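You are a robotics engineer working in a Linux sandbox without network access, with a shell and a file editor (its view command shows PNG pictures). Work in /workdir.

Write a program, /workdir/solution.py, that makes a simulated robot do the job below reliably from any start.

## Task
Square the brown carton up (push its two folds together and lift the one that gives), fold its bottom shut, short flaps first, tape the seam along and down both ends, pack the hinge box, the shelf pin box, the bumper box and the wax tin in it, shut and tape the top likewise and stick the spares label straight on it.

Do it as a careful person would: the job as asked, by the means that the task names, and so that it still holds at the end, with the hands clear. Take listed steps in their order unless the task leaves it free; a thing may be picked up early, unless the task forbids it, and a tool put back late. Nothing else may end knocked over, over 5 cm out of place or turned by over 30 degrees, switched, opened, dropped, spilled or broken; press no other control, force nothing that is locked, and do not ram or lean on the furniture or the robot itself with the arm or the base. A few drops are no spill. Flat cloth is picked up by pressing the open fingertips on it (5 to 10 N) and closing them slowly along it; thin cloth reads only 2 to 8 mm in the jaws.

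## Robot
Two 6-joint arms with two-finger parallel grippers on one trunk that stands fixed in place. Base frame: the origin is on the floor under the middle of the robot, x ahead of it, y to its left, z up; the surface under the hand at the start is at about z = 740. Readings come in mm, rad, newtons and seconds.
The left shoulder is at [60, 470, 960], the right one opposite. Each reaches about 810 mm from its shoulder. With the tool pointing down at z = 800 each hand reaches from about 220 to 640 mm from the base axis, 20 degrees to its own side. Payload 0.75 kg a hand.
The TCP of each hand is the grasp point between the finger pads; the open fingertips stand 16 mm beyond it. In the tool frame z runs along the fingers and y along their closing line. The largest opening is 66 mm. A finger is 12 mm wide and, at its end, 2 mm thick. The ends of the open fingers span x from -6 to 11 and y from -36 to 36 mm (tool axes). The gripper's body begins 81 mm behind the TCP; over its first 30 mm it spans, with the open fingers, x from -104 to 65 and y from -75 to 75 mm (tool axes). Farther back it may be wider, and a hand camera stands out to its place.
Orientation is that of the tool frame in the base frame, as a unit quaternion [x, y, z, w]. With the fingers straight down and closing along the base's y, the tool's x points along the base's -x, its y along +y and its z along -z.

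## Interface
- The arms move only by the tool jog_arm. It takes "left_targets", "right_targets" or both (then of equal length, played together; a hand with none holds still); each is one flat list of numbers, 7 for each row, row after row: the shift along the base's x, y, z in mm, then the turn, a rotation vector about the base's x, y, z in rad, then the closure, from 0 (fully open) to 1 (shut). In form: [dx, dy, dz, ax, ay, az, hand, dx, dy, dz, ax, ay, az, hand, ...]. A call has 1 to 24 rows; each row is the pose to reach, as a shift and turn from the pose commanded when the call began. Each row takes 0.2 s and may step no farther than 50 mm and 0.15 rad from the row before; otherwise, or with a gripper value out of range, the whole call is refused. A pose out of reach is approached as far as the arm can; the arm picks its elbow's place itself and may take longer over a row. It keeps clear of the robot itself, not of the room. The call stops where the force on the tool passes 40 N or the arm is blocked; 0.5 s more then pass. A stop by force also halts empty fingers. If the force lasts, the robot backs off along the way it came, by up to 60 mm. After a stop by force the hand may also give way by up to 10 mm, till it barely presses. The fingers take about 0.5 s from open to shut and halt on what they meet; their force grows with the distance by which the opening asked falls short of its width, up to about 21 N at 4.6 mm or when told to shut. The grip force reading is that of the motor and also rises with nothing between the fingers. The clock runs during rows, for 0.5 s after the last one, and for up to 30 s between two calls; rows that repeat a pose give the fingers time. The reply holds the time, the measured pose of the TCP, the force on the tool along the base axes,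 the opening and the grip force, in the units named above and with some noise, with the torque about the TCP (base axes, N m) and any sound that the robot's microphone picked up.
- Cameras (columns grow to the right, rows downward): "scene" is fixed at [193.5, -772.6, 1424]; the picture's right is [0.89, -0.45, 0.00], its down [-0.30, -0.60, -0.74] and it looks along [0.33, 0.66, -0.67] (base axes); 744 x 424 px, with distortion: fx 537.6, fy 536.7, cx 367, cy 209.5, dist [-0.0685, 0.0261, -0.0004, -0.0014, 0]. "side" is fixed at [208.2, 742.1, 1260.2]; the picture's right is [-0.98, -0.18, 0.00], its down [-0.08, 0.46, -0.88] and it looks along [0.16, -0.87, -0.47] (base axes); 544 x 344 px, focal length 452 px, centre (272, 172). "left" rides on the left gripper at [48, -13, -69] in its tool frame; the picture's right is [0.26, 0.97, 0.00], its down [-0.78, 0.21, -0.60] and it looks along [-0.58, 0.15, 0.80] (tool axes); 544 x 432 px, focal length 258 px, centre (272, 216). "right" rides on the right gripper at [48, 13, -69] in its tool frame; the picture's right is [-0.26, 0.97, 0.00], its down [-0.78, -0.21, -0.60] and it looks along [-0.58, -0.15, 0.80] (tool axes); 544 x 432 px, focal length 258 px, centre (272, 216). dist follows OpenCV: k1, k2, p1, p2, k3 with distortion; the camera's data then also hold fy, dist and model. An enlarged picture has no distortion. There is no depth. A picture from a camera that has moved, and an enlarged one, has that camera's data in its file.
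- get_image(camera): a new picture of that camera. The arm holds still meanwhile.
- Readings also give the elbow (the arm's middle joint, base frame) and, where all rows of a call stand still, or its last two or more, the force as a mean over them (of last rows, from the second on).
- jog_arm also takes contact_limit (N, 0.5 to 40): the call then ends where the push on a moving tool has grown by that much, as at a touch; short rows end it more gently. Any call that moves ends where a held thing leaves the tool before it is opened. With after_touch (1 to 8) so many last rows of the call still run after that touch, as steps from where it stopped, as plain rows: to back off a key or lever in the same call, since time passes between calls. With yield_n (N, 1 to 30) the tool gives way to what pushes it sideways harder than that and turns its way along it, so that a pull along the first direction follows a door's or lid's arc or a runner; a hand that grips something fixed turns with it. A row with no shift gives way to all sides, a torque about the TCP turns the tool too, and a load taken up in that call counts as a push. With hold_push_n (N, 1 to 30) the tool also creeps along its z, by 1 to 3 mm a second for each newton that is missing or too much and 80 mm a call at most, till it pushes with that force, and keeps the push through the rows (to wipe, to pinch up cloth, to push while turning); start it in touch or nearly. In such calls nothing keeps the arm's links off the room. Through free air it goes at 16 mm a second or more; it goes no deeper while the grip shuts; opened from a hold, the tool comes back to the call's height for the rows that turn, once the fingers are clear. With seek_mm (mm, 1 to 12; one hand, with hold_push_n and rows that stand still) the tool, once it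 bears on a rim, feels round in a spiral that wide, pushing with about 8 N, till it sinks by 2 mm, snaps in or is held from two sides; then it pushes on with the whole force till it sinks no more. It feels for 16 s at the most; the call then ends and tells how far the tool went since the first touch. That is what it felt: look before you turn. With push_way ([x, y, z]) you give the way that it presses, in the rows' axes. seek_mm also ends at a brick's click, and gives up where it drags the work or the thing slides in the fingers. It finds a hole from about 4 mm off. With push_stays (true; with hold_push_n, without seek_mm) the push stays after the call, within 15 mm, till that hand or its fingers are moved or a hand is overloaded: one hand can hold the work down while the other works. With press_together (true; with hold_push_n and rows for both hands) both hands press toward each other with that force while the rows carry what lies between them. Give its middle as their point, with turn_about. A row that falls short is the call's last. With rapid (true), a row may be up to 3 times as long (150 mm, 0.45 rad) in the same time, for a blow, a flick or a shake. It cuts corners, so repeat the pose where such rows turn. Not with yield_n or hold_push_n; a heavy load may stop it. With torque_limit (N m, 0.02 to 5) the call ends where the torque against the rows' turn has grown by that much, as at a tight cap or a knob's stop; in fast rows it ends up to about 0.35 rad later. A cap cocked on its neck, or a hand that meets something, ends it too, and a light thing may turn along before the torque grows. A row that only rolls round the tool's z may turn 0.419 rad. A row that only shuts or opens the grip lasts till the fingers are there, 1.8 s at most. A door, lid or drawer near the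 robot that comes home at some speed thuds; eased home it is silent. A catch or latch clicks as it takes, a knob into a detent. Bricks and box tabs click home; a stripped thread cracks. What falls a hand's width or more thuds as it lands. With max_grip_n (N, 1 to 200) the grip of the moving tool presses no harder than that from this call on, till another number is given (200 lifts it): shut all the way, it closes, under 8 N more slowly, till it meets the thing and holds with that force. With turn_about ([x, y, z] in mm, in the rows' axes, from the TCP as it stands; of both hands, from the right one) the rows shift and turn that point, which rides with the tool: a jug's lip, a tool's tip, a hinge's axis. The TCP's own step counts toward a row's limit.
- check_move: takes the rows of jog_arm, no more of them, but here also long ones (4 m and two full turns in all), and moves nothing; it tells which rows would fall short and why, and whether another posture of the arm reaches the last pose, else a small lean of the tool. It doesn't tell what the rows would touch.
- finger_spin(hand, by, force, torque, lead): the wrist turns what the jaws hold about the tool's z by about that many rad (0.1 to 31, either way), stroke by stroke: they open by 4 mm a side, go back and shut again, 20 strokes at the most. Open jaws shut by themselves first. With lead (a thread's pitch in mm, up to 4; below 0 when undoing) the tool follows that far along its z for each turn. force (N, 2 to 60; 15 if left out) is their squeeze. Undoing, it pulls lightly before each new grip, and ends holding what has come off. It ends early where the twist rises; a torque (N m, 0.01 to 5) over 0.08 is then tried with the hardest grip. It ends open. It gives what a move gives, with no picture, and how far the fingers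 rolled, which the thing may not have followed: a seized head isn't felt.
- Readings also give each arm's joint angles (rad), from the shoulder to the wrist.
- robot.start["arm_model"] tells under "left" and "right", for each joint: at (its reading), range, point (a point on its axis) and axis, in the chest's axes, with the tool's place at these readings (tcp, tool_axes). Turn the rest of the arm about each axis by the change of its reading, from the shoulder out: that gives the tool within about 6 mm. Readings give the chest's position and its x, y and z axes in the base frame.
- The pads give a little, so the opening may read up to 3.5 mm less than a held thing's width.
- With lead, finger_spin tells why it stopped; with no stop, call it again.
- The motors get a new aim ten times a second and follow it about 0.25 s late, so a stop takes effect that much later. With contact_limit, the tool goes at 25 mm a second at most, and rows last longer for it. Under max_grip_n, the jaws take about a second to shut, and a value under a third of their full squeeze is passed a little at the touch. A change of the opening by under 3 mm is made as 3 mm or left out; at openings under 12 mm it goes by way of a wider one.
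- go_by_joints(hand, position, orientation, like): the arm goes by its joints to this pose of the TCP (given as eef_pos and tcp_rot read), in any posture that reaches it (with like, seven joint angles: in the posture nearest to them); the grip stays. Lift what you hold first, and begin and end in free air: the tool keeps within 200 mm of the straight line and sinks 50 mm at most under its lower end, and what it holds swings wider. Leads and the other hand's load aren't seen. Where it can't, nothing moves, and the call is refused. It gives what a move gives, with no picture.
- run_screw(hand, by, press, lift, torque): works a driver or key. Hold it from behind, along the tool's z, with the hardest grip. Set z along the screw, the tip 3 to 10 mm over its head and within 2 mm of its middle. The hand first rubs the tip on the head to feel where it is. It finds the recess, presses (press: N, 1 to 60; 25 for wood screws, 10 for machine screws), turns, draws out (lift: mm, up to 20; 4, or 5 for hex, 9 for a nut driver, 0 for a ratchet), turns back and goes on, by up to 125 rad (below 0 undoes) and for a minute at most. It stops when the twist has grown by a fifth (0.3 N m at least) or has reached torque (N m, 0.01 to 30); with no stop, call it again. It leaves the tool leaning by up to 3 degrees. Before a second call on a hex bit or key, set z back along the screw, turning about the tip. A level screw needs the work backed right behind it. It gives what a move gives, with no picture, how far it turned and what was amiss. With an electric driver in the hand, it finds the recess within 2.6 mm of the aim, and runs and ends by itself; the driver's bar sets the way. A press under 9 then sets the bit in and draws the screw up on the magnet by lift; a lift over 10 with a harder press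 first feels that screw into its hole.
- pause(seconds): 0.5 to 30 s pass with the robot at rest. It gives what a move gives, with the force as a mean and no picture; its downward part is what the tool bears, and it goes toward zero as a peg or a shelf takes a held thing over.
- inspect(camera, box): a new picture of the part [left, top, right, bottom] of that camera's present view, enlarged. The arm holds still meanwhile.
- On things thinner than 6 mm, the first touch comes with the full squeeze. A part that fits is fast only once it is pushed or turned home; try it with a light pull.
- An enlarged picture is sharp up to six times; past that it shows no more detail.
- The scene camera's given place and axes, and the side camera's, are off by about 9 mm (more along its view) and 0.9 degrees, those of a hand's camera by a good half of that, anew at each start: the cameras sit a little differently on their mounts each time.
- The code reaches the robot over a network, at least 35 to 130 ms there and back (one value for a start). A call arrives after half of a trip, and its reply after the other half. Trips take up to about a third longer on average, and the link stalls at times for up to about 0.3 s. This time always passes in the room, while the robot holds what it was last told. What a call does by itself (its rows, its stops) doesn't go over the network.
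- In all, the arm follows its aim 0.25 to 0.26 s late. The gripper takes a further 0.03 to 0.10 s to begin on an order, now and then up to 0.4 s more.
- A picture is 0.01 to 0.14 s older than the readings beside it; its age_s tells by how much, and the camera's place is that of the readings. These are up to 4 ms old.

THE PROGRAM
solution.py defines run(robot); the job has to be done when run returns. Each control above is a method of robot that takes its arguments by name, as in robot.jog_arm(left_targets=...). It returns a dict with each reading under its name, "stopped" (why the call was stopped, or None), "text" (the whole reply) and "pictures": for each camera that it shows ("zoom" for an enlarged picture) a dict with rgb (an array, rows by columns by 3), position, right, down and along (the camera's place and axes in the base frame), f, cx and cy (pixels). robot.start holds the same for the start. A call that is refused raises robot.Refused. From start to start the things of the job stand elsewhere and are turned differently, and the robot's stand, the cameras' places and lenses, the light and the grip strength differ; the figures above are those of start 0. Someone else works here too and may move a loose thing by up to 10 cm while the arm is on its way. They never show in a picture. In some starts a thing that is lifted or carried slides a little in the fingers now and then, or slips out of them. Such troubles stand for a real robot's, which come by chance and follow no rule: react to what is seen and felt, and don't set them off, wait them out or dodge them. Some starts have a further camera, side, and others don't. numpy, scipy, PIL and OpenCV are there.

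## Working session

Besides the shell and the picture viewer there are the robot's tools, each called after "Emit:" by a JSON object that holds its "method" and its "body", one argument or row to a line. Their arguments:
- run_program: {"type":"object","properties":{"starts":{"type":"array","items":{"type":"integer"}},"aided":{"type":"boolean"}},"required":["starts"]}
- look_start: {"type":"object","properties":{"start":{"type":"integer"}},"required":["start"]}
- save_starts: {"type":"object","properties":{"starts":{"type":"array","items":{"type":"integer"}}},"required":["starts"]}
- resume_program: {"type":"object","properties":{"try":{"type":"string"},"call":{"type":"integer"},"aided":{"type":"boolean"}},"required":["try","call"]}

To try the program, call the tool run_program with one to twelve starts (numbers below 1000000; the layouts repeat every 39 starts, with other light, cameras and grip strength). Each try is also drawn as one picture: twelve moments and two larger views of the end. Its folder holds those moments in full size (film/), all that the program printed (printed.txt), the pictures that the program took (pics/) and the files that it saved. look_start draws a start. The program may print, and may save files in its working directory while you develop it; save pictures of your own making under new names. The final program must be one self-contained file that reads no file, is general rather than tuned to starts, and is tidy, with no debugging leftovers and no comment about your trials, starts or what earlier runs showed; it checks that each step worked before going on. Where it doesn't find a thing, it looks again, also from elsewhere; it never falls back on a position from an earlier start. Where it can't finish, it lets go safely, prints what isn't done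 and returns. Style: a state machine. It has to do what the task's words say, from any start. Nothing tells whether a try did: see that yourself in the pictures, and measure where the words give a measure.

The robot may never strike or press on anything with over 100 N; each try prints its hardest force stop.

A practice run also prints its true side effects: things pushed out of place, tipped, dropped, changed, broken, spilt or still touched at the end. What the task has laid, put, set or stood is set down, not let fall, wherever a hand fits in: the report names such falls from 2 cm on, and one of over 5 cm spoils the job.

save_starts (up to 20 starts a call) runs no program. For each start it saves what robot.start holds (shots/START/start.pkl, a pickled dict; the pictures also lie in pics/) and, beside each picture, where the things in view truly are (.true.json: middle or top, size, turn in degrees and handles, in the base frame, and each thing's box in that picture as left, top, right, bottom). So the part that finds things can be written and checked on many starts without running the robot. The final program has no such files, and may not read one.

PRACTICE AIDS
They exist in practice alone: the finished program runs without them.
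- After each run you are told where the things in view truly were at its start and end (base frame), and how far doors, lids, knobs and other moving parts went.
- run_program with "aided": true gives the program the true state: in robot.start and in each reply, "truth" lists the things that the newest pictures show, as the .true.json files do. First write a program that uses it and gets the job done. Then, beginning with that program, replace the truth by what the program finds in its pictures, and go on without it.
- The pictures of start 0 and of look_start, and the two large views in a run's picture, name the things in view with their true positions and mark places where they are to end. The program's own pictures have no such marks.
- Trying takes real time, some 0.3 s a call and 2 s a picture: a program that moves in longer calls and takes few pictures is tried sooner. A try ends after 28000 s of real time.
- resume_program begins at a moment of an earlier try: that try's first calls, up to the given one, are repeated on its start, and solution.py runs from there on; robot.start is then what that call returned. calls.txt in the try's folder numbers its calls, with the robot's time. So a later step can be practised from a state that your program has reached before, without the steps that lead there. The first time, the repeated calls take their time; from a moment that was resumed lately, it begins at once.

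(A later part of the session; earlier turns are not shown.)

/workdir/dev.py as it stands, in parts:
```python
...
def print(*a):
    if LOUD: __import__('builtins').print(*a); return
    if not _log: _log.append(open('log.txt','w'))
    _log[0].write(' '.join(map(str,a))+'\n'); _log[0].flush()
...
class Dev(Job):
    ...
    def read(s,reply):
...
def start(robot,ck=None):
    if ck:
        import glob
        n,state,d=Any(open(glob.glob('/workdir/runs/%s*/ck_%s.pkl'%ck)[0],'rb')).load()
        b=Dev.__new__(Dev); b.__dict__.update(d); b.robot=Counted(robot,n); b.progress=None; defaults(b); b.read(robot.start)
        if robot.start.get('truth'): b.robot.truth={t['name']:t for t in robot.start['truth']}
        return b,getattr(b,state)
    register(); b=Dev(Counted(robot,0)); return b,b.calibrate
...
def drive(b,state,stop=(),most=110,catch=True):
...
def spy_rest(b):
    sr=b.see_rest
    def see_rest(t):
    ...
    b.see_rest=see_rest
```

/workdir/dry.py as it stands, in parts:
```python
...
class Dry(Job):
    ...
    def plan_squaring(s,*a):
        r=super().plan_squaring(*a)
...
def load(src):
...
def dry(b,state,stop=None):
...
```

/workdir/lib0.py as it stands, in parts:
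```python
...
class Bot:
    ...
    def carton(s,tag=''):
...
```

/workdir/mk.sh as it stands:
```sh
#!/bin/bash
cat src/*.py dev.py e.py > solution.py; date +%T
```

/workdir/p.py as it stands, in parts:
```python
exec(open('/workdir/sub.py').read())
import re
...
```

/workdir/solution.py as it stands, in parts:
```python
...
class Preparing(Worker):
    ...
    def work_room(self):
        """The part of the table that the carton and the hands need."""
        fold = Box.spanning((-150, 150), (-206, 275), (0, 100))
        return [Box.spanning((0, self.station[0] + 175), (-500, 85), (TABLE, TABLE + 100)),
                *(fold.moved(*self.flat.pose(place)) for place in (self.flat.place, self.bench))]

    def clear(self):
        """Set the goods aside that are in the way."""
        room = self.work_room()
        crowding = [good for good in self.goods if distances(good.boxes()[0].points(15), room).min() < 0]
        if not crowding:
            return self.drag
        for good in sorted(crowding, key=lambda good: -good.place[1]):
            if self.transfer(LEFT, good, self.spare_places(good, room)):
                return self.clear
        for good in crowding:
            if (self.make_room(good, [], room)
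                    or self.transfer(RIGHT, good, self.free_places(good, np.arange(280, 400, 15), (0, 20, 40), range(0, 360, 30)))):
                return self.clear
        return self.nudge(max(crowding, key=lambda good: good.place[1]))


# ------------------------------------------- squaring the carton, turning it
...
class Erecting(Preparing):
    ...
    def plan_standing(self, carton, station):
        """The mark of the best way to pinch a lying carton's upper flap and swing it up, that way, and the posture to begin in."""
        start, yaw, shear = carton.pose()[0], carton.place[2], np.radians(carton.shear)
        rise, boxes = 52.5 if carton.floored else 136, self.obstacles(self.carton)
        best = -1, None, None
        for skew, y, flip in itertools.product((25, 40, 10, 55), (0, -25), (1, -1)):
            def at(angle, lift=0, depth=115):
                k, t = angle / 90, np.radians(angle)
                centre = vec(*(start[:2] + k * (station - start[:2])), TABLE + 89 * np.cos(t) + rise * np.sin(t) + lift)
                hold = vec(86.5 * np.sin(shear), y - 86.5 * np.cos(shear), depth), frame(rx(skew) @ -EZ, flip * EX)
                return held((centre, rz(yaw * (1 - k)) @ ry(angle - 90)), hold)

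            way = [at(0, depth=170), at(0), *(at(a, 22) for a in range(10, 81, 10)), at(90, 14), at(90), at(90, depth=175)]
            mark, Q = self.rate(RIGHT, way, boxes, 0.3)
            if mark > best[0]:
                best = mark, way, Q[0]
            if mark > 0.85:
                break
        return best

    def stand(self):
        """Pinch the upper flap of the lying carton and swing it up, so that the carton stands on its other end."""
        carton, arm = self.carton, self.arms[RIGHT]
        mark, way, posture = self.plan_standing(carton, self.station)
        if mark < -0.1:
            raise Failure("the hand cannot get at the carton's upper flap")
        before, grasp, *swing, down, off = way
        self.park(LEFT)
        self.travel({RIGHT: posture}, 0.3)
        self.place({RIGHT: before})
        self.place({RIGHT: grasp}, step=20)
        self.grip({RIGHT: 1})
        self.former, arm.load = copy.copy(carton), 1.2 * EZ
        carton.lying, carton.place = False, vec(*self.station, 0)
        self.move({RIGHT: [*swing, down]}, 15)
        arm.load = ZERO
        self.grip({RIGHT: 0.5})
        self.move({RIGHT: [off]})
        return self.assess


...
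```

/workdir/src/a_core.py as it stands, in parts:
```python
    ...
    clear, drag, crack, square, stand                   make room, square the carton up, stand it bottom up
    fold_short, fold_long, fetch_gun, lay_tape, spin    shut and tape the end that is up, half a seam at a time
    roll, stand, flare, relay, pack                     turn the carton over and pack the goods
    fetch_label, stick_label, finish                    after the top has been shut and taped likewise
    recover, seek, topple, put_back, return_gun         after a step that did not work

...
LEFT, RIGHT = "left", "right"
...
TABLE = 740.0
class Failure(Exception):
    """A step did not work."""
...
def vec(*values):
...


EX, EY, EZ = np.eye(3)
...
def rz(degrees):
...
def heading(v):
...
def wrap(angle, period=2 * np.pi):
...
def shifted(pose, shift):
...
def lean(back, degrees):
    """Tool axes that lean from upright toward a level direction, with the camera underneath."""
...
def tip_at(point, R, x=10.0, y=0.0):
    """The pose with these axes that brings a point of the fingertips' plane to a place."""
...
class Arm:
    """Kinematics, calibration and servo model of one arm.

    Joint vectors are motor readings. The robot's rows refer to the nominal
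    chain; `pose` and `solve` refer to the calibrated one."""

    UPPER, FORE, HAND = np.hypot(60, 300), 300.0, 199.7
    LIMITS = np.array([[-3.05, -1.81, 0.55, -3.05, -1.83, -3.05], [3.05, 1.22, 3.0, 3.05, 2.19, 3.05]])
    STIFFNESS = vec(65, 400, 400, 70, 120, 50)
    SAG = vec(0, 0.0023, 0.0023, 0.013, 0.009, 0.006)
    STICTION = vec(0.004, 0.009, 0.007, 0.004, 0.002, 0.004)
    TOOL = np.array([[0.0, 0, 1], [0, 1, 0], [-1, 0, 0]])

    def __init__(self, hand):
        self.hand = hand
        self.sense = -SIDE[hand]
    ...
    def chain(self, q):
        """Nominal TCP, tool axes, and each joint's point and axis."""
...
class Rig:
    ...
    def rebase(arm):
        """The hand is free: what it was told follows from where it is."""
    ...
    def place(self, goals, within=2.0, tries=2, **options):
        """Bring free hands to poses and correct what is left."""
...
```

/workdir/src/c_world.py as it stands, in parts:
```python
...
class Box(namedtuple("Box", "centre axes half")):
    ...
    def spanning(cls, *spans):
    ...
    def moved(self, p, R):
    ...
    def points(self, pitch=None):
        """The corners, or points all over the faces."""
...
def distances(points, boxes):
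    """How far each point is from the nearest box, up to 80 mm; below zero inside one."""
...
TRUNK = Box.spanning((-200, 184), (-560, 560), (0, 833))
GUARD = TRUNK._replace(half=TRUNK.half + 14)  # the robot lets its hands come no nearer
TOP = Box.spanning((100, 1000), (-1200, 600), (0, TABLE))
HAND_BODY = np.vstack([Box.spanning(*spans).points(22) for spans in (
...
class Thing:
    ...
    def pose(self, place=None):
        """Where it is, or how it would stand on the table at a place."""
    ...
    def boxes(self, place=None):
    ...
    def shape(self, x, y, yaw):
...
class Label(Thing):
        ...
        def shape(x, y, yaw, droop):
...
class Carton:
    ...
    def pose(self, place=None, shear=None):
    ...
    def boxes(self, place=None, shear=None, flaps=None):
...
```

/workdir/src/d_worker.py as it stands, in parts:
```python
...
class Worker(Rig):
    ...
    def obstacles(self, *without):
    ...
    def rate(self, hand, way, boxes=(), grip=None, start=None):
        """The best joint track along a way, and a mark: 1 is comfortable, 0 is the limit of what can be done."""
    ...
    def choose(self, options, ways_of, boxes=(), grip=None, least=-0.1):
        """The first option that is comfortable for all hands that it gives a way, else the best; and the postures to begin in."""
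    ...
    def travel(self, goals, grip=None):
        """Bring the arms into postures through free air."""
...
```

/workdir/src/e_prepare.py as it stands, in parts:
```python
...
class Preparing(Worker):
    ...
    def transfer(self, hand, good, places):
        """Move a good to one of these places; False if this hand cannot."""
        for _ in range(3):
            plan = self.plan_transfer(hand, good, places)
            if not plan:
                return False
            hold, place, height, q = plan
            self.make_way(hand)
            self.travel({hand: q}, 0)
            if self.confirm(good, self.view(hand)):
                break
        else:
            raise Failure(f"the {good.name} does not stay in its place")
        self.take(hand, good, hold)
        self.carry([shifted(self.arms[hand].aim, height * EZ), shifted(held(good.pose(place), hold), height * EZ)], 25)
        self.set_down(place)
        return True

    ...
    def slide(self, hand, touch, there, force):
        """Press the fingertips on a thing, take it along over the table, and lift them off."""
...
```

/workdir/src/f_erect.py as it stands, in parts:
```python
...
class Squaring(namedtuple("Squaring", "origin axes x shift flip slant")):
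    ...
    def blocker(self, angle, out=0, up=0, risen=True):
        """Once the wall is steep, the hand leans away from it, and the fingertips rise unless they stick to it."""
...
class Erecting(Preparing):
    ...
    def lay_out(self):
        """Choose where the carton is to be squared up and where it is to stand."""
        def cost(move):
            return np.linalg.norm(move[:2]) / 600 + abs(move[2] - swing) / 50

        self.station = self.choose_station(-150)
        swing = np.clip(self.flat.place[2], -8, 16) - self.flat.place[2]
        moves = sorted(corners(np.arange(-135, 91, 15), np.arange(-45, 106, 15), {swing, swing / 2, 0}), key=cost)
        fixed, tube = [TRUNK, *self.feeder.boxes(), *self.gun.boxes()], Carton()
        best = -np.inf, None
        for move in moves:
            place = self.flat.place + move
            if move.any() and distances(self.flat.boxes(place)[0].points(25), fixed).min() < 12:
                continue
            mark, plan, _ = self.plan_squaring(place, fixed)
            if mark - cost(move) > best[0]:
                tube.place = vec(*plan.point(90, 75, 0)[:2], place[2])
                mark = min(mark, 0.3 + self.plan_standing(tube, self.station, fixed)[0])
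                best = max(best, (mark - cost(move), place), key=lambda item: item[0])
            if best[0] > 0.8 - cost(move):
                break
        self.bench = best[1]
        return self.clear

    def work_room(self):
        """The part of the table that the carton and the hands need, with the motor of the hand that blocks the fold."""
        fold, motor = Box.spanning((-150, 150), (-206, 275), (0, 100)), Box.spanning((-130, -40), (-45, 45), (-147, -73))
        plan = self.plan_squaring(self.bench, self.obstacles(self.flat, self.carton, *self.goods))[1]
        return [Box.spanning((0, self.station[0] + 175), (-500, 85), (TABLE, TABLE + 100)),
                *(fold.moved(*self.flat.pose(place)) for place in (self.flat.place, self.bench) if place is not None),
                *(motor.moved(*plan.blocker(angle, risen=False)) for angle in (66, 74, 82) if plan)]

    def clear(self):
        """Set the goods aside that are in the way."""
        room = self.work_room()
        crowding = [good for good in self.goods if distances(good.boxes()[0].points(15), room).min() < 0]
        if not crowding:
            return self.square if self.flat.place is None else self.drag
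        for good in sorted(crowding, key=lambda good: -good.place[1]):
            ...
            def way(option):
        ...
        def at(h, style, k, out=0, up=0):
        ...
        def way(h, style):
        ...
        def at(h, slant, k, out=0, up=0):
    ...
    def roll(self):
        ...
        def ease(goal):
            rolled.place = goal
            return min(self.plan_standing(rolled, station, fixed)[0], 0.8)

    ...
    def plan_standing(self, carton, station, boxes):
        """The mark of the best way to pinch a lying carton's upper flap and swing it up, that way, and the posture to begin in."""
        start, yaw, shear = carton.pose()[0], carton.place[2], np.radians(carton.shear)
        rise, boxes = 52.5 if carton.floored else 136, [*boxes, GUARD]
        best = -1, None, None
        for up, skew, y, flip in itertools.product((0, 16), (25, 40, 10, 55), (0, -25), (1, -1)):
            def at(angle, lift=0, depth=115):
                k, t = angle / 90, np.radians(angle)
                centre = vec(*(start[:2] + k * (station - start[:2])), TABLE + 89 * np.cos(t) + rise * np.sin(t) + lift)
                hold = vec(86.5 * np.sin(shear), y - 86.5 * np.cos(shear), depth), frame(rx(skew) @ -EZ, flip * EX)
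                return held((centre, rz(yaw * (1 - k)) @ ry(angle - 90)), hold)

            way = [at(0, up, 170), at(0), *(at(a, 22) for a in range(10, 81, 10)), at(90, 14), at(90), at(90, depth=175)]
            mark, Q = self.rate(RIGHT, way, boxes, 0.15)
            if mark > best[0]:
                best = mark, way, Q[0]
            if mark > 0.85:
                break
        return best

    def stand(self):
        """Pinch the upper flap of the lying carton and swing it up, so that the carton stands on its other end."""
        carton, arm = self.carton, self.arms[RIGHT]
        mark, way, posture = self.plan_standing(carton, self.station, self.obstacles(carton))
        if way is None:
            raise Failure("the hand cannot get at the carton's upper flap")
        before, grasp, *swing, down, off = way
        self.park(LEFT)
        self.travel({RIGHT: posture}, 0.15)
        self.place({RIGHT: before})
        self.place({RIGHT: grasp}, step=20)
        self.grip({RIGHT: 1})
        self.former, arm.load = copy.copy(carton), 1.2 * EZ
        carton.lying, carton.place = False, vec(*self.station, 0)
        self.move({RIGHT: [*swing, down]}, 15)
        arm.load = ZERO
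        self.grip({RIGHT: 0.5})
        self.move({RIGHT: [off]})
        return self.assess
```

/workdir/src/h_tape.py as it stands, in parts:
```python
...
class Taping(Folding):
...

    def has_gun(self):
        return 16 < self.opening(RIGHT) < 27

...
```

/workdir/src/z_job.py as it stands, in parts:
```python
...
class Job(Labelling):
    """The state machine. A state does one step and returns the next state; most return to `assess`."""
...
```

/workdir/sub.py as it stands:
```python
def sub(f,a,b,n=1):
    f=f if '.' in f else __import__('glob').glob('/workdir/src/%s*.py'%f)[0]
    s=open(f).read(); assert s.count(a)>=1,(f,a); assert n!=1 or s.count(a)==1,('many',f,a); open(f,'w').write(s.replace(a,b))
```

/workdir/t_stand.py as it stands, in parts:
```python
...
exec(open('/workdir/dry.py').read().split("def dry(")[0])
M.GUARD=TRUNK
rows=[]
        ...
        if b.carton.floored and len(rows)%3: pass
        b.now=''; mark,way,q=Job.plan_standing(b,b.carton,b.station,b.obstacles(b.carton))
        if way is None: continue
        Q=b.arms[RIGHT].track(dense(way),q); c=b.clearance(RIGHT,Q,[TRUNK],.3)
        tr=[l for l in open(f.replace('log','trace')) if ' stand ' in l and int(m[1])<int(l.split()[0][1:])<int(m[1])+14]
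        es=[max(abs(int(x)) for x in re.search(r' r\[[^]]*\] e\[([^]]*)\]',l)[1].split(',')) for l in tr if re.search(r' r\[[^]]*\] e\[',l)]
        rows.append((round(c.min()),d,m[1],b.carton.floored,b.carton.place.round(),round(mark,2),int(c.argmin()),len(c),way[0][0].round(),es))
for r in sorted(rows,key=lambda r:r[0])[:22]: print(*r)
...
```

```bash
cd /workdir; python3 - <<'E'
s=open('t_stand.py').read()
s=s.replace("rows.append((round(c.min()),d,m[1],b.carton.floored,b.carton.place.round(),round(mark,2),int(c.argmin()),len(c),way[0][0].round(),es))",
"a=b.arms[RIGHT]; w=np.array([a.chain(x)[2][3]-a.shoulder for x in Q]); k=np.hypot(*w[:,:2].T).argmin(); rows.append((round(np.hypot(*w[k,:2])),w[k].round(),k,d,m[1],b.carton.place.round(),round(mark,2),np.round(Q[k],2).tolist(),es[:7]))")
s=s.replace("M.GUARD=TRUNK","M.GUARD=TRUNK; src=open('/workdir/src/f_erect.py').read().replace('product((0, 16), (25','product((0,), (25'); D=dict(M.__dict__); exec(src,D); PS=D['Erecting'].plan_standing").replace("Job.plan_standing(","PS(")
open('t_stand.py','w').write(s)
E
python3 t_stand.py; cat runs/127_start209/log.txt | cut -c1-260 | head -20
```

```text
107 [-17. 105. -48.] 0 125_start209 147 [ 391. -242.   14.] 0.24 [1.73, 0.47, 2.95, -1.83, 1.65, 1.89] [101, 16, 15, 15, 16, 54]
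108 [-18. 107. -49.] 0 125_start209 133 [ 391. -242.   14.] 0.27 [1.74, 0.47, 2.94, -1.82, 1.65, 1.88] [102, 15, 15, 15, 15, 56]
108 [-18. 107. -49.] 0 125_start209 161 [ 391. -242.   14.] 0.27 [1.74, 0.47, 2.95, -1.83, 1.65, 1.88] [103, 15, 14, 14, 14, 55]
109 [-18. 108. -49.] 0 125_start209 119 [ 391. -241.   14.] 0.29 [1.74, 0.47, 2.94, -1.83, 1.65, 1.88] [116, 15, 15, 14, 14, 52]
110 [-19. 109. -49.] 0 125_start209 175 [ 391. -242.   14.] 0.31 [1.74, 0.47, 2.94, -1.82, 1.65, 1.87] [101, 13, 13, 13, 13, 54]
110 [-18. 108. -49.] 0 125_start209 189 [ 391. -242.   14.] 0.3 [1.74, 0.47, 2.94, -1.82, 1.65, 1.87] [101, 14, 12, 12, 12, 53, 0]
126 [104.  71. -49.] 0 123_start76 116 [ 385. -158.   17.] 0.69 [0.6, 0.44, 2.89, 2.47, 1.77, -1.67] [2, 1, 2, 1, 15, 4, 5]
131 [ 21. 129. -47.] 0 123_start99 130 [ 430. -233.    3.] 0.67 [1.41, 0.42, 2.88, -2.26, 1.66, 1.72] [2, 5, 6, 2, 3, 2, 0]
132 [ 90.  96. -47.] 0 125_start205 148 [ 431. -211.    1.] 0.69 [0.82, 0.42, 2.87, 2.94, 1.73, -1.56] [21, 2, 1, 2, 2, 15, 4]
139 [ -6. 139. -45.] 0 125_start200 137 [ 412. -262.    5.] 0.66 [1.62, 0.4, 2.85, -1.67, 1.62, 1.67] [108, 2, 2, 3, 2, 0, 16]
141 [ 34. 136. -46.] 1 116_start45 136 [ 379. -228.  -12.] 0.68 [1.32, 0.4, 2.85, 0.61, -1.66, -1.56] [2, 4, 3, 1, 4, 2, 2]
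147 [-17. 146. -45.] 0 117_start83 135 [ 402. -268.    3.] 0.65 [1.69, 0.39, 2.83, -1.57, 1.61, 1.64] [111, 3, 2, 1, 2, 14, 4]
147 [-21. 145. -49.] 0 118_start53 160 [ 393. -220.   13.] 0.62 [1.71, 0.42, 2.82, -1.84, 1.61, 1.71] []
147 [113.  94. -47.] 0 119_start66 307 [ 460. -218.    0.] 0.85 [0.69, 0.41, 2.82, 2.78, 1.68, -1.6] [147, 1, 3, 4, 2, 1, 1]
150 [-30. 147. -48.] 0 116_start42 162 [ 381. -199.   14.] 0.66 [1.77, 0.41, 2.81, -1.82, 1.58, 1.62] [96, 2, 2, 1, 1, 14, 7]
153 [ -1. 153. -46.] 0 119_start70 152 [ 418. -251.   -3.] 0.67 [1.58, 0.4, 2.81, -1.99, 1.58, 1.66] [1, 3, 2, 2, 3, 2, 1]
161 [ 41. 155. -45.] 1 117_start84 119 [ 384. -206.  -12.] 0.68 [1.31, 0.39, 2.78, 0.58, -1.6, -1.61] [2, 7, 4, 1, 3, 2, 1]
162 [ 37. 157. -47.] 0 119_start66 125 [ 401. -182.   -6.] 0.69 [1.34, 0.4, 2.78, 0.38, -1.59, -1.56] [3, 8, 5, 1, 1, 15, 4]
163 [ 20. 162. -48.] 0 117_start60 138 [ 429. -205.    4.] 0.68 [1.45, 0.41, 2.77, -2.22, 1.59, 1.63] [2, 3, 3, 1, 4, 4, 2]
168 [-16. 167. -49.] 0 117_start53 188 [ 404. -217.    9.] 0.65 [1.67, 0.41, 2.75, -1.82, 1.59, 1.64] [103, 1, 2, 1, 2, 15, 3]
169 [-11. 168. -46.] 0 116_start72 147 [ 406. -218.    8.] 0.66 [1.64, 0.4, 2.75, -1.8, 1.59, 1.58] [104, 3, 2, 1, 1, 14, 3]
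172 [115. 128. -48.] 0 123_start101 337 [ 460. -174.    1.] 0.92 [0.84, 0.41, 2.74, -0.21, -1.54, -1.5] [159, 3, 3, 2, 4, 2, 0]
110cat: runs/127_start209/log.txt: No such file or directory
```

```bash
cd /workdir; python3 - <<'E'
exec(open('/workdir/sub.py').read())
sub('c_','''GUARD = TRUNK._replace(half=TRUNK.half + 14)  # the robot lets its hands come no nearer
''','')
sub('f_','''        rise, boxes = 52.5 if carton.floored else 136, [*boxes, GUARD]
''','''        rise = 52.5 if carton.floored else 136
''')
sub('f_','for up, skew, y, flip in itertools.product((0, 16), (25, 40, 10, 55), (0, -25), (1, -1)):','for skew, y, flip in itertools.product((25, 40, 10, 55, -5, -20), (0, -25, 25), (1, -1)):')
sub('f_','way = [at(0, up, 170), at(0),','way = [at(0, depth=170), at(0),')
sub('f_','mark, Q = self.rate(RIGHT, way, boxes, 0.15)','mark, Q = self.rate(RIGHT, way, boxes, 0.3)')
sub('f_','self.travel({RIGHT: posture}, 0.15)','self.travel({RIGHT: posture}, 0.3)')
sub('f_','''        if way is None:
            raise Failure("the hand cannot get at the carton's upper flap")''','''        if mark < -0.1:
            raise Failure("the hand cannot get at the carton's upper flap")''')
sub('a_','''[3.05, 1.22, 3.0, 3.05, 2.19, 3.05]])''','''[3.05, 1.22, 2.89, 3.05, 2.19, 3.05]])''')
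E
cat > t_stand2.py <<'E'
import sys,re; sys.argv=['dry']
exec(open('/workdir/dry.py').read().split("def dry(")[0])
b,st=load('125_start209/119'); b.now=''
for yaw in (-10,0,8,16):
  print('yaw',yaw,' y -60..-300')
  for x in (330,360,390,420,450):
    o=[]
    for y in range(-60,-301,-40):
        b.carton.place=vec(x,y,yaw); m,w,q=Job.plan_standing(b,b.carton,b.station,[TRUNK])
        o.append('%5.2f/%3.0f'%(m,wrap(heading(w[0][1][:,2])-yaw,360)) if w else '    -    ')
    print(x,*o)
E
time python3 t_stand2.py
```

```text
yaw -10  y -60..-300
330  0.67/ 10  0.67/ 10  0.67/ -5  0.67/ -5  0.67/ -5  0.67/ -5  0.67/ -5
360  0.68/ 10  0.67/ 10  0.68/ -5  0.67/ -5  0.67/ -5  0.67/ -5  0.67/ -5
390  0.68/ 10  0.68/ -5  0.68/ 55  0.68/ 55  0.68/ 55  0.67/ -5  0.67/ -5
420  0.68/ 10  0.69/ 55  0.69/ 55  0.69/ 55  0.69/ 55  0.67/ -5  0.67/ -5
450  0.88/ 10  0.88/ 10  0.88/ 10  0.88/ 10  0.88/ 10  0.87/ 10  0.87/ 10
yaw 0  y -60..-300
330  0.68/ 55  0.68/ 55  0.68/ 55  0.67/ -5  0.67/ -5  0.67/ -5  0.67/ -5
360  0.69/ 55  0.69/ 55  0.68/ 55  0.67/ -5  0.67/ -5  0.67/ -5  0.67/ -5
390  0.69/ 55  0.69/ 55  0.69/ 55  0.67/ -5  0.67/ -5  0.67/ -5  0.67/ -5
420  0.69/ 55  0.69/ 55  0.69/ 55  0.68/ 55  0.67/ -5  0.67/ -5  0.67/ -5
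450  0.94/ 55  0.94/ 55  0.94/ 55  0.94/ 55  0.67/ -5  0.67/ -5  0.67/ -5
yaw 8  y -60..-300
330  0.69/ 55  0.68/ 55  0.67/ -5  0.67/ -5  0.67/ -5  0.66/ -5  0.53/-20
360  0.69/ 55  0.69/ 55  0.67/ -5  0.67/ -5  0.67/ -5  0.66/ -5  0.53/-20
390  0.69/ 55  0.69/ 55  0.68/ 55  0.67/ -5  0.67/ -5  0.66/ -5  0.53/-20
420  0.69/ 55  0.69/ 55  0.68/ 55  0.67/ -5  0.67/ -5  0.66/ -5  0.53/-20
450  0.94/ 55  0.94/ 55  0.95/ 55  0.91/ 55  0.70/ -5  0.66/ -5  0.53/-20
yaw 16  y -60..-300
330  0.68/ 55  0.68/ 55  0.67/ -5  0.66/ -5  0.66/ -5  0.53/-20  0.08/-20
360  0.68/ 55  0.68/ 55  0.67/ -5  0.66/ -5  0.66/ -5  0.52/-20 -0.09/-20
390  0.70/ 55  0.70/ 55  0.67/ -5  0.66/ -5  0.66/ -5  0.52/-20  0.25/ 55
420  0.95/ 55  0.95/ 55  0.72/ 55  0.66/ -5  0.66/ -5  0.52/-20  0.78/ 55
450  0.89/ 25  0.89/ 25  0.91/ 10  0.90/ 55  0.86/ 55  0.97/ 55  0.97/ 55
real	0m21.977s
user	0m22.124s
sys	0m0.036s
```

```bash
cd /workdir; python3 - <<'E'
exec(open('/workdir/sub.py').read())
sub('f_','(25, 40, 10, 55, -5, -20), (0, -25, 25)','(25, 40, 10, -5, 55, -20), (0, -25)')
sub('f_','''                best = mark, way, Q[0]
            if mark > 0.85:''','''                best = mark, way, Q[0]
            if mark > 0.6:''')
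sub('f_','station, fixed)[0], 0.8)','station, fixed)[0], 0.6)')
sub('f_','mark = min(mark, 0.3 + self.plan_standing','mark = min(mark, 0.4 + self.plan_standing')
E
ls v/sv*.pkl | wc -l; L=$(ls v/sv*.pkl | sed 's/[^0-9]//g' | sort -n | tr '\n' ','); echo $L; (time python3 dry.py $(echo $L | cut -d, -f1-20) -q > v/d1.txt 2>&1) 2>&1 | grep real & (python3 dry.py $(echo $L | cut -d, -f21- | sed 's/,$//') -q > v/d2.txt 2>&1); wait; cat v/d1.txt v/d2.txt | grep -v "square 0.[89]\|square 1" | cut -c1-150 | awk '/=====/{printf "\n%s",$2;next}{gsub(/ +/," "); printf " |%s",$0}' | cut -c1-330
```

```text
6
0,1,7,9,17,31,
real	1m13.797s

0 | flat [ 463. -180. 0.] move [0. 0. 0.] station [ 383. -150.] | pack shelf pin box 0.95 [0.5, 0.31, 0.5, 0.31, 0.48] pitch 17 |The carton is packed, taped and labelled; the label is 0 degrees off the seam.
1 | flat [ 361. -284. -0.] move [0. 0. 0.] station [ 350. -150.] | pack shelf pin box 0.94 [0.48, 0.32, 0.48, 0.32, 0.49] pitch 30 |The carton is packed, taped and labelled; the label is 0 degrees off the seam.
7 | flat [ 399. -187. 9.] move [0. 0. 0.] station [ 379. -150.] | pack shelf pin box 0.95 [0.5, 0.31, 0.5, 0.31, 0.48] pitch 17 |The carton is packed, taped and labelled; the label is 0 degrees off the seam.
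9 | flat [ 371. -140. -2.] move [0. 0. 0.] station [ 350. -150.] | pack shelf pin box 0.91 [0.5, 0.31, 0.5, 0.31, 0.48] pitch 0 |The carton is packed, taped and labelled; the label is 0 degrees off the seam.
17 | flat [ 387. -220. -23.] move [ 0. 15. 15.] station [ 350. -150.] | pack shelf pin box 0.96 [0.5, 0.31, 0.5, 0.31, 0.48] pitch 0 |The carton is packed, taped and labelled; the label is 0 degrees off the seam.
31 | flat [ 485. -316. -3.] move [-60. 30. 0.] station [ 350. -150.] | pack shelf pin box 0.96 [0.5, 0.31, 0.5, 0.31, 0.48] pitch 0 |The carton is packed, taped and labelled; the label is 0 degrees off the seam. |Traceback (most recent call last): | File "/workdir/dry.py", line 84, in <module>
print('=====',src) | ~~~~^^^^^ | File "/workdir/dry.py", line 70, in load | f=surveyed(src) if src.isdigit() else src if src.endswith('.pkl') else glob.glob('/workdir/runs/%s*/ck_%s.pkl'%tuple(src.split('/')))[0] | ~~~~~~~~~~~~~~~~~~~~~~~~~~~~~^~~~~~~~~~~~~~~~~~~~~~ |TypeError: not enough arguments for format string |Traceback (
```

```bash
cd /workdir; cat > t_all.py <<'E'
import sys,re; part=int(sys.argv[1]); stop=sys.argv[2] if len(sys.argv)>2 else None; sys.argv=['dry']
exec(open('/workdir/dry.py').read().split("if sys.argv[0].endswith")[0])
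Dry.quiet=True; S={}
for d in sorted(glob.glob('/workdir/runs/1[0-2]*')):
    c=sorted(glob.glob(d+'/ck_*.pkl'),key=lambda f:int(f.split('_')[-1][:-4]))
    if c and int(c[0].split('_')[-1][:-4])<52: S[int(d.split('start')[1])%39]=c[0]
for k in sorted(S)[part::2]:
    try: b,st=load(S[k])
    except Exception as e: print('=====',k,'load',e); continue
    if b.flat.place is None: continue
    print('=====',k)
    try: dry(b,'lay_out',stop)
    except Failure as f: print('   FAIL in',b.now,f)
E
(timeout 560 python3 t_all.py 0 fold_short > v/d1.txt 2>&1 &  timeout 560 python3 t_all.py 1 fold_short > v/d2.txt 2>&1; wait); cat v/d1.txt v/d2.txt | grep -v "square 0.[89]\|square 1" | cut -c1-150 | awk '/=====/{printf "\n%s",$2;next}{gsub(/ +/," "); printf " |%s",$0}' | cut -c1-250
```

```text
 |Traceback (most recent call last): | File "/workdir/t_all.py", line 7, in <module> | for k in sorted(S)[part::2]: | ~~~~~~~~~^^^^^^^^^ |TypeError: slice indices must be integers or None or have an __index__ method |Traceback (most recent call last)
```

```bash
cd /workdir; sed -i 's/part=int/half_=int/; s/\[part::2\]/[half_::2]/' t_all.py; (timeout 560 python3 t_all.py 0 fold_short > v/d1.txt 2>&1 &  timeout 560 python3 t_all.py 1 fold_short > v/d2.txt 2>&1; wait); cat v/d1.txt v/d2.txt | grep -v "square 0.[89]\|square 1" | cut -c1-150 | awk '/=====/{printf "\n%s",$2;next}{gsub(/ +/," "); printf " |%s",$0}' | cut -c1-250
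```

```text
0 | flat [ 464. -179. 0.] move [0. 0. 0.] station [ 384. -150.]
2 | flat [ 445. -220. 13.] move [-15. 15. 0.] station [ 385. -150.]
4 | flat [ 462. -224. -26.] move [ 0. 0. 18.] station [ 376. -150.]
6 | flat [ 378. -230. -13.] move [0. 0. 5.] station [ 350. -150.]
8 | flat [ 517. -308. -23.] move [-45. 45. 15.] station [ 377. -150.] | transfer left bumper box [507. 26. 78.] -> NO 40 | transfer left bumper box [507. 26. 78.] -> NO 40 | square 0.78 (-25, 30, 1, (35, 25)) | square 0.74 (-25, 30, 1, (35, 25))
10 | flat [ 430. -274. 0.] move [0. 0. 0.] station [ 350. -150.]
12 | flat [ 462. -181. 0.] move [0. 0. 0.] station [ 383. -150.]
14 | flat [ 417. -334. 14.] move [0. 0. 0.] station [ 350. -150.]
16 | flat [ 415. -245. -2.] move [0. 0. 0.] station [ 350. -150.]
18 | flat [ 404. -233. -1.] move [0. 0. 0.] station [ 350. -150.] | transfer left shelf pin box [446. 139. 90.] -> NO 40
20 | flat [ 414. -207. 10.] move [0. 0. 0.] station [ 350. -150.]
22 | flat [ 383. -188. 1.] move [0. 0. 0.] station [ 350. -150.]
24 | flat [ 469. -205. -7.] move [0. 0. 0.] station [ 379. -150.]
26 | flat [ 458. -181. -0.] move [0. 0. 0.] station [ 376. -150.]
28 | flat [ 396. -112. 33.] move [ 0. 15. -17.] station [ 350. -150.] | square 0.76 (8, 60, 1, (0, 25)) | square 0.77 (8, 60, 1, (0, 25))
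30 | flat [ 411. -332. -9.] move [-30. 30. 1.] station [ 350. -150.] | square 0.76 (-25, 60, 1, (20, 25))
32 | flat [ 368. -188. 0.] move [0. 0. 0.] station [ 350. -150.]
34 | flat [ 461. -134. -0.] move [0. 0. 0.] station [ 379. -150.] | transfer left bumper box [525. 230. 81.] -> NO 40 | transfer left bumper box [525. 230. 81.] -> NO 40 | transfer left bumper box [525. 230. 81.] -> NO 40 | transfer left bumper box [
36 | flat [ 472. -182. -5.] move [0. 0. 0.] station [ 350. -150.]
38 | flat [ 391. -216. -1.] move [0. 0. 0.] station [ 375. -150.]
1 | flat [ 361. -284. 0.] move [0. 0. 0.] station [ 350. -150.]
3 | flat [ 441. -341. 14.] move [15. 45. 0.] station [ 350. -150.] | square 0.78 (8, 30, 1, (0, 25))
5 | flat [ 444. -275. 2.] move [-30. -15. 0.] station [ 350. -150.]
7 | flat [ 399. -188. 9.] move [0. 0. 0.] station [ 379. -150.]
9 | flat [ 371. -140. -2.] move [0. 0. 0.] station [ 350. -150.]
11 | flat [ 327. -152. 3.] move [0. 0. 0.] station [ 350. -150.]
13 | flat [ 374. -122. -12.] move [ 0. 15. 4.] station [ 350. -150.]
15 | flat [ 417. -190. -3.] move [0. 0. 0.] station [ 350. -150.]
17 | flat [ 386. -222. -23.] move [ 0. 15. 15.] station [ 350. -150.]
19 | flat [ 467. -270. -16.] move [0. 0. 8.] station [ 379. -150.] | square 0.73 (-25, 0, 1, (35, 30)) | square 0.71 (-25, 0, 1, (35, 30))
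21 | flat [ 446. -254. 4.] move [-15. 15. 0.] station [ 350. -150.]
23 | flat [ 435. -211. -8.] move [0. 0. 0.] station [ 350. -150.] | transfer left bumper box [583. 28. 153.] -> NO 40 | transfer right bumper box [583. 28. 153.] -> NO 14 | nudge (array([472.9, 43. , 153. ]), 30, 'left', 0, 30) [0.42]
25 | flat [ 465. -154. 14.] move [0. 0. 0.] station [ 350. -150.]
27 | flat [ 415. -237. -8.] move [-15. 0. 0.] station [ 350. -150.]
29 | flat [ 460. -234. -1.] move [0. 0. 0.] station [ 379. -150.]
31 | flat [ 486. -316. -3.] move [-60. 30. 0.] station [ 350. -150.]
33 | flat [ 434. -366. 8.] move [-30. 30. 0.] station [ 350. -150.]
35 | flat [ 348. -232. 3.] move [0. 0. 0.] station [ 350. -150.]
37 | flat [ 414. -240. 17.] move [-15. 45. -1.] station [ 380. -150.] | square 0.67 (8, 30, 1, (0, 25))
```

```bash
cd /workdir; awk '/===== 34/,/===== 36/' v/d1.txt | cut -c1-150; d=$(ls -d runs/1[0-2]*_start{34,73,112} 2>/dev/null | tail -1); echo $d; grep -n "clear\|lay_out\|station" $d/log.txt | head; grep "flat \[" $d/log.txt | head -1 | cut -c1-400
```

```text
===== 34
     flat [ 461. -134.   -0.] move [0. 0. 0.] station [ 379. -150.]
     square 0.95 (-10, 60, 1, (0, 25))
     transfer left bumper box [525. 230.  81.] -> NO 40
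     square 0.93 (-10, 60, 1, (0, 25))
     transfer left bumper box [525. 230.  81.] -> NO 40
     square 0.97 (-10, 60, 1, (0, 25))
     transfer left bumper box [525. 230.  81.] -> NO 40
     square 0.97 (-10, 60, 1, (0, 25))
     transfer left bumper box [525. 230.  81.] -> NO 40
     transfer right bumper box [525. 230.  81.] -> NO 0
     square 0.94 (-10, 60, 1, (0, 25))
     square 0.97 (-10, 60, 1, (0, 25))
     square 0.98 (-10, 60, 1, (0, 25))
     square 0.96 (-10, 60, 1, (0, 25))
===== 36
runs/119_start73
3:== #47 t=88 cpu 30 lay_out
5:   station [ 379. -150.] bench [ 461.2 -133.9   -0.4]
6:== #47 t=88 cpu 30 clear
10:== #66 t=142 cpu 31 clear
14:== #83 t=167 cpu 32 clear
   flat [461, -134, 0] err [ 1.2 -0.9] -0 | label [644, 193, 3] err [13.   1.2] 3 | tape [473, -480, 10] err [-1.1 -1.1] 0 | hinge [402, 155, 171] err [ 3.9 -0.9] 0 | wax [504, 124, 0] err [ 3.8 -1. ] 0 | shelf [366, 288, 115] err [3.6 0.4] -0 | bumper [525, 230, 81] err [ 4.7 -0.5] -0 front 269.0
```

```bash
cd /workdir; python3 - <<'E'
exec(open('/workdir/sub.py').read())
sub('f_','''        """The part of the table that the carton and the hands need, with the motor of the hand that blocks the fold."""
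        fold, motor = Box.spanning((-150, 150), (-206, 275), (0, 100)), Box.spanning((-130, -40), (-45, 45), (-147, -73))
        plan = self.plan_squaring(self.bench, self.obstacles(self.flat, self.carton, *self.goods))[1]
        return [Box.spanning((0, self.station[0] + 175), (-500, 85), (TABLE, TABLE + 100)),
                *(fold.moved(*self.flat.pose(place)) for place in (self.flat.place, self.bench) if place is not None),
                *(motor.moved(*plan.blocker(angle, risen=False)) for angle in (66, 74, 82) if plan)]

    def clear(self):
        """Set the goods aside that are in the way."""
        room = self.work_room()
        crowding = [good for good in self.goods if distances(good.boxes()[0].points(15), room).min() < 0]
        if not crowding:
''','''        """The part of the table that the carton and the hands need."""
        fold = Box.spanning((-150, 150), (-206, 275), (0, 100))
        return [Box.spanning((0, self.station[0] + 175), (-500, 85), (TABLE, TABLE + 100)),
                *(fold.moved(*self.flat.pose(place)) for place in (self.flat.place, self.bench) if place is not None)]

    def motor_room(self):
        """Where the motor of the hand that blocks the fold would best come down as it leans."""
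        plan = self.plan_squaring(self.bench, self.obstacles(self.flat, self.carton, *self.goods))[1]
        motor = Box.spanning((-130, -40), (-45, 45), (-147, -73))
        return [motor.moved(*plan.blocker(angle, risen=False)) for angle in (66, 74, 82) if plan]

    def clear(self):
        """Set the goods aside that are in the way."""
        def within(boxes):
            return [good for good in self.goods if distances(good.boxes()[0].points(15), boxes).min() < 0]

        room, crowding = self.work_room() + self.motor_room(), within(self.work_room())
        if not crowding and self.plan_squaring(self.bench, self.obstacles(self.flat, self.carton))[0] < 0.7:
            crowding = within(room)
        if not crowding:
''')
E
sed -i 's/if s.now!=.lay_out. and r\[1\]:/if s.now in("crack","square") and r[1]:/' dry.py
(timeout 560 python3 t_all.py 0 fold_short > v/d1.txt 2>&1 &  timeout 560 python3 t_all.py 1 fold_short > v/d2.txt 2>&1; wait); cat v/d1.txt v/d2.txt | grep -v "square 0.[89]\|square 1\|flat \[" | cut -c1-150 | awk '/=====/{printf "\n%s",$2;next}{gsub(/ +/," "); printf " |%s",$0}' | cut -c1-250 | grep "|"
cat > e.py <<'E'
def run(robot):
    b,s=start(robot,('125_start209',119))
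    drive(b,s,most=3,stop=('fold_short',))
E
./mk.sh
```

```text
8 | transfer left bumper box [507. 26. 78.] -> NO 40 | transfer left bumper box [507. 26. 78.] -> NO 40 | square 0.78 (-25, 30, 1, (35, 25)) | square 0.74 (-25, 30, 1, (35, 25))
22 | square 0.78 (8, 0, -1, (0, 25)) | square 0.60 (8, 0, -1, (0, 25))
28 | square 0.76 (8, 60, 1, (0, 25)) | square 0.77 (8, 60, 1, (0, 25))
30 | square 0.76 (-25, 60, 1, (20, 25))
19 | square 0.73 (-25, 0, 1, (35, 30)) | square 0.71 (-25, 0, 1, (35, 30))
23 | transfer left bumper box [583. 28. 153.] -> NO 40 | transfer right bumper box [583. 28. 153.] -> NO 14 | nudge (array([472.9, 43. , 153. ]), 30, 'left', 0, 30) [0.42]
37 | square 0.79 (8, 60, 1, (35, 25)) | square 0.47 (8, 30, 1, (35, 25))
23:38:34
```

Emit:
{"method": "resume_program", "body": {
  "try": "125_start209",
  "call": 119,
  "aided": true
}}

```text
start 209: the program ran to its end; ended at 278 s after 13 calls; force stops 0; side effects: none; picture: runs/133_start209/film.png
truly, at the start (base frame, mm): brown carton middle [397.0, -249.0, 742.0], turned -76.0 degrees; hinge box middle [302.0, 23.0, 760.0], turned -82.0 degrees; brown carton inside top [354.0, -260.0, 828.0], turned -76.0 degrees; shelf pin box middle [412.0, -44.0, 755.0], turned 69.0 degrees; bumper box middle [301.0, 164.0, 752.0], turned -135.0 degrees; wax tin middle [399.0, 144.0, 757.0], turned -25.0 degrees; spares label middle [513.0, 92.0, 815.0], turned -59.0 degrees; brown carton back wall middle [437.0, -414.0, 752.0], turned to 178.0 degrees (shut 90.0, open 0.0); brown carton back top flap middle [528.0, -392.0, 752.0], turned to 0.0 degrees (shut 90.0, open 0.0); brown carton right wall middle [446.0, -449.0, 745.0], turned to 2.0 degrees (shut 90.0, open 0.0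); brown carton right top flap middle [533.0, -427.0, 745.0], turned to -0.0 degrees (shut 90.0, open 0.0); brown carton back bottom flap middle [346.0, -437.0, 752.0], turned to 0.0 degrees (shut 90.0, open 0.0); brown carton front top flap middle [488.0, -227.0, 742.0], turned to 0.0 degrees (shut 90.0, open 0.0); label feeder middle [535.0, 105.0, 777.0], turned -59.0 degrees; brown carton left wall middle [389.0, -215.0, 749.0], turned to 2.0 degrees (shut 90.0, open 0.0); brown carton left top flap middle [476.0, -194.0, 749.0], turned to 0.0 degrees (shut 90.0, open 0.0)
truly, at the end (base frame, mm): brown carton middle [267.0, -150.0, 876.0], turned -90.0 degrees; hinge box middle [387.0, 232.0, 760.0], turned 180.0 degrees; brown carton inside top [354.0, -149.0, 921.0], turned -90.0 degrees; shelf pin box middle [503.0, 217.0, 755.0], turned 60.0 degrees; bumper box middle [301.0, 164.0, 752.0], turned -135.0 degrees; wax tin middle [399.0, 144.0, 757.0], turned -25.0 degrees; spares label middle [513.0, 92.0, 815.0], turned -59.0 degrees; brown carton right bottom flap middle [354.0, -273.0, 966.0], turned to -0.0 degrees (shut 90.0, open 0.0); brown carton left bottom flap middle [353.0, -30.0, 966.0], turned to 0.0 degrees (shut 90.0, open 0.0); brown carton front bottom flap middle [267.0, -150.0, 970.0], turned to 0.2 degrees (shut 90.0, open 0.0); brown carton right wall middle [355.0, -273.0, 876.0], turned to 88.3 degrees (shut 90.0, open 0.0); brown carton left wall middle [353.0, -30.0, 876.0], turned to 88.3 degrees (shut 90.0, open 0.0); brown carton back bottom flap middle [441.0, -153.0, 970.0], turned to -0.2 degrees (shut 90.0, open 0.0); brown carton back wall middle [441.0, -153.0, 876.0], turned to 91.7 degrees (shut 90.0, open 0.0); brown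 carton right top flap middle [354.0, -273.0, 787.0], turned to -0.0 degrees (shut 90.0, open 0.0); brown carton left top flap middle [353.0, -30.0, 787.0], turned to 0.0 degrees (shut 90.0, open 0.0)
truly, parts that move: brown carton back wall turns from 90 (shut) to 0 (open) degrees: 178 at the start, 90.8 to 178 on the way, 91.7 at the end; brown carton back top flap turns from 90 (shut) to 0 (open) degrees: 0 at the start, 0 to 0.2 on the way, 0.2 at the end; brown carton right wall turns from 90 (shut) to 0 (open) degrees: 2 at the start, 2 to 89.2 on the way, 88.3 at the end; brown carton right top flap turns from 90 (shut) to 0 (open) degrees: -0 at the start, -0 to -0 on the way, -0 at the end; brown carton back bottom flap turns from 90 (shut) to 0 (open) degrees: 0 at the start, -2.2 to 0 on the way, -0.2 at the end; brown carton front top flap turns from 90 (shut) to 0 (open) degrees: 0 at the start, 0 to 0 on the way, 0 at the end; brown carton left wall turns from 90 (shut) to 0 (open) degrees: 2 at the start, 2 to 89.2 on the way, 88.3 at the end; brown carton left top flap turns from 90 (shut) to 0 (open) degrees: 0 at the start, 0 to 0 on the way, 0 at the end
```

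```bash
cd /workdir; python3 - <<'E'
exec(open('/workdir/sub.py').read())
sub('h_','''        for _ in range(3):
            option, postures = self.choose(self.GUN_WAYS, lambda option: {RIGHT: way(option)}, self.obstacles(gun), 0.1)
''','''        if gun.astray and all(self.rate(RIGHT, way(option), self.obstacles(gun), 0.1)[0] < 0 for option in self.GUN_WAYS):
            return self.tow_gun
        for _ in range(3):
            option, postures = self.choose(self.GUN_WAYS, lambda option: {RIGHT: way(option)}, self.obstacles(gun), 0.1)
''')
sub('h_','''    def has_gun(self):
''','''    def tow_gun(self):
        """Slide the gun under the fingertips toward its home, as the hand cannot take it where it has fallen."""
        gun = self.gun
        hub, goal = (gun.shape(*place)[1].mean(0) for place in (gun.place, gun.home))
        move = (goal - hub) * min(1, 140 / np.linalg.norm(goal - hub))

        def way(option):
            touch = tip_at(hub, lean(rz(option[1]) @ EX, option[0]), 3.5)
            return {RIGHT: [shifted(touch, 70 * EZ), touch, shifted(touch, move), shifted(touch, move + 40 * EZ)]}

        option, postures = self.choose(itertools.product((0, 12, 24), range(-180, 180, 45)), way, self.obstacles(gun), 1)
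        _, touch, there, _ = way(option)[RIGHT]
        self.travel(postures, 1)
        self.place({RIGHT: shifted(touch, 8 * EZ)})
        self.slide(RIGHT, touch, there, 9)
        self.lost, gun.place = gun, gun.place + move
        return self.seek

    def has_gun(self):
''')
sub('a_','''    recover, seek, topple, put_back, return_gun         after''','''    recover, seek, topple, tow_gun, put_back            after''')
sub('a_','''    fold_short, fold_long, fetch_gun, lay_tape, spin    shut and tape the end that is up, half a seam at a time
''','''    fold_short, fold_long, hold_seam, check_seam        shut the end that is up and hold it shut
    fetch_gun, lay_tape, return_gun, spin               tape it, half a seam at a time
''')
E
cat > e.py <<'E'
def run(robot):
    b,s=start(robot,('125_start205',200)); b.robot.n=224
    for a in b.arms.values(): a.command=a.goal=a.q
    b.rebase(b.arms[LEFT])
    spy_rest(b); Dev.SPLIT={'topple':6,'tow_gun':5}; b.watch='red tape gun'
    drive(b,b.recover,most=12,stop=('fetch_gun',))
    drive(b,b.tow_gun,most=30,stop=('roll',))
E
./mk.sh
```

```text
23:40:11
```

Emit:
{"method": "resume_program", "body": {
  "try": "124_start205",
  "call": 224,
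  "aided": true
}}

```text
start 205: the program ran to its end; ended at 845 s after 231 calls; force stops 0; side effects: none; picture: runs/134_start205/film.png
truly, at the start (base frame, mm): brown carton middle [431.0, -185.0, 742.0], turned -89.0 degrees; hinge box middle [499.0, 276.0, 760.0], turned 163.0 degrees; brown carton inside top [386.0, -186.0, 828.0], turned -89.0 degrees; shelf pin box middle [463.0, 3.0, 755.0], turned 120.0 degrees; bumper box middle [390.0, 119.0, 752.0], turned 35.0 degrees; wax tin middle [290.0, 21.0, 757.0], turned -2.0 degrees; spares label middle [597.0, 64.0, 815.0], turned -87.0 degrees; brown carton back wall middle [434.0, -355.0, 752.0], turned to 178.0 degrees (shut 90.0, open 0.0); brown carton left wall middle [430.0, -150.0, 749.0], turned to 2.0 degrees (shut 90.0, open 0.0); brown carton back bottom flap middle [340.0, -357.0, 752.0], turned to 0.0 degrees (shut 90.0, open 0.0); brown carton front bottom flap middle [337.0, -187.0, 742.0], turned to 0.0 degrees (shut 90.0, open 0.0); brown carton left bottom flap middle [340.0, -152.0, 749.0], turned to 0.0 degrees (shut 90.0, open 0.0); brown carton back top flap middle [528.0, -354.0, 752.0], turned to 0.0 degrees (shut 90.0, open 0.0); brown carton right wall middle [434.0, -390.0, 745.0], turned to 2.0 degrees (shut 90.0, open 0.0); brown carton front top flap middle [525.0, -184.0, 742.0], turned to 0.0 degrees (shut 90.0, open 0.0); brown carton left top flap middle [520.0, -149.0, 749.0], turned to 0.0 degrees (shut 90.0, open 0.0)
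truly, at the end (base frame, mm): brown carton middle [433.0, -145.0, 876.0], turned 92.0 degrees; hinge box middle [499.0, 276.0, 760.0], turned 163.0 degrees; brown carton inside top [347.0, -148.0, 921.0], turned 92.0 degrees; shelf pin box middle [493.0, 138.0, 755.0], turned 121.0 degrees; bumper box middle [386.0, 141.0, 752.0], turned 31.0 degrees; wax tin middle [296.0, 141.0, 757.0], turned -2.0 degrees; spares label middle [597.0, 64.0, 815.0], turned -87.0 degrees; brown carton left bottom flap middle [348.0, -227.0, 921.0], turned to 92.4 degrees (shut 90.0, open 0.0); brown carton right bottom flap middle [345.0, -70.0, 921.0], turned to 93.6 degrees (shut 90.0, open 0.0); brown carton left wall middle [350.0, -270.0, 876.0], turned to 90.4 degrees (shut 90.0, open 0.0); brown carton right wall middle [343.0, -26.0, 876.0], turned to 90.4 degrees (shut 90.0, open 0.0); brown carton back bottom flap middle [303.0, -150.0, 927.0], turned to 90.4 degrees (shut 90.0, open 0.0); brown carton front bottom flap middle [390.0, -146.0, 927.0], turned to 90.4 degrees (shut 90.0, open 0.0); brown carton back wall middle [260.0, -152.0, 876.0], turned to 89.6 degrees (shut 90.0, open 0.0); brown carton left top flap middle [350.0, -270.0, 787.0], turned to 0.0 degrees (shut 90.0, open 0.0); brown carton right top flap middle [343.0, -28.0, 787.0], turned to 1.4 degrees (shut 90.0, open 0.0)
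truly, parts that move: brown carton back wall turns from 90 (shut) to 0 (open) degrees: 178 at the start, 88.8 to 178 on the way, 89.6 at the end; brown carton left wall turns from 90 (shut) to 0 (open) degrees: 2 at the start, 2 to 91.2 on the way, 90.4 at the end; brown carton back bottom flap turns from 90 (shut) to 0 (open) degrees: 0 at the start, 0 to 90.4 on the way, 90.4 at the end; brown carton front bottom flap turns from 90 (shut) to 0 (open) degrees: 0 at the start, 0 to 90.4 on the way, 90.4 at the end; brown carton left bottom flap turns from 90 (shut) to 0 (open) degrees: 0 at the start, 0 to 92.4 on the way, 92.4 at the end; brown carton back top flap turns from 90 (shut) to 0 (open) degrees: 0 at the start, 0 to 0.8 on the way, 0.8 at the end; brown carton right wall turns from 90 (shut) to 0 (open) degrees: 2 at the start, 2 to 91.2 on the way, 90.4 at the end; brown carton front top flap turns from 90 (shut) to 0 (open) degrees: 0 at the start, 0 to 0.7 on the way, 0.6 at the end
```

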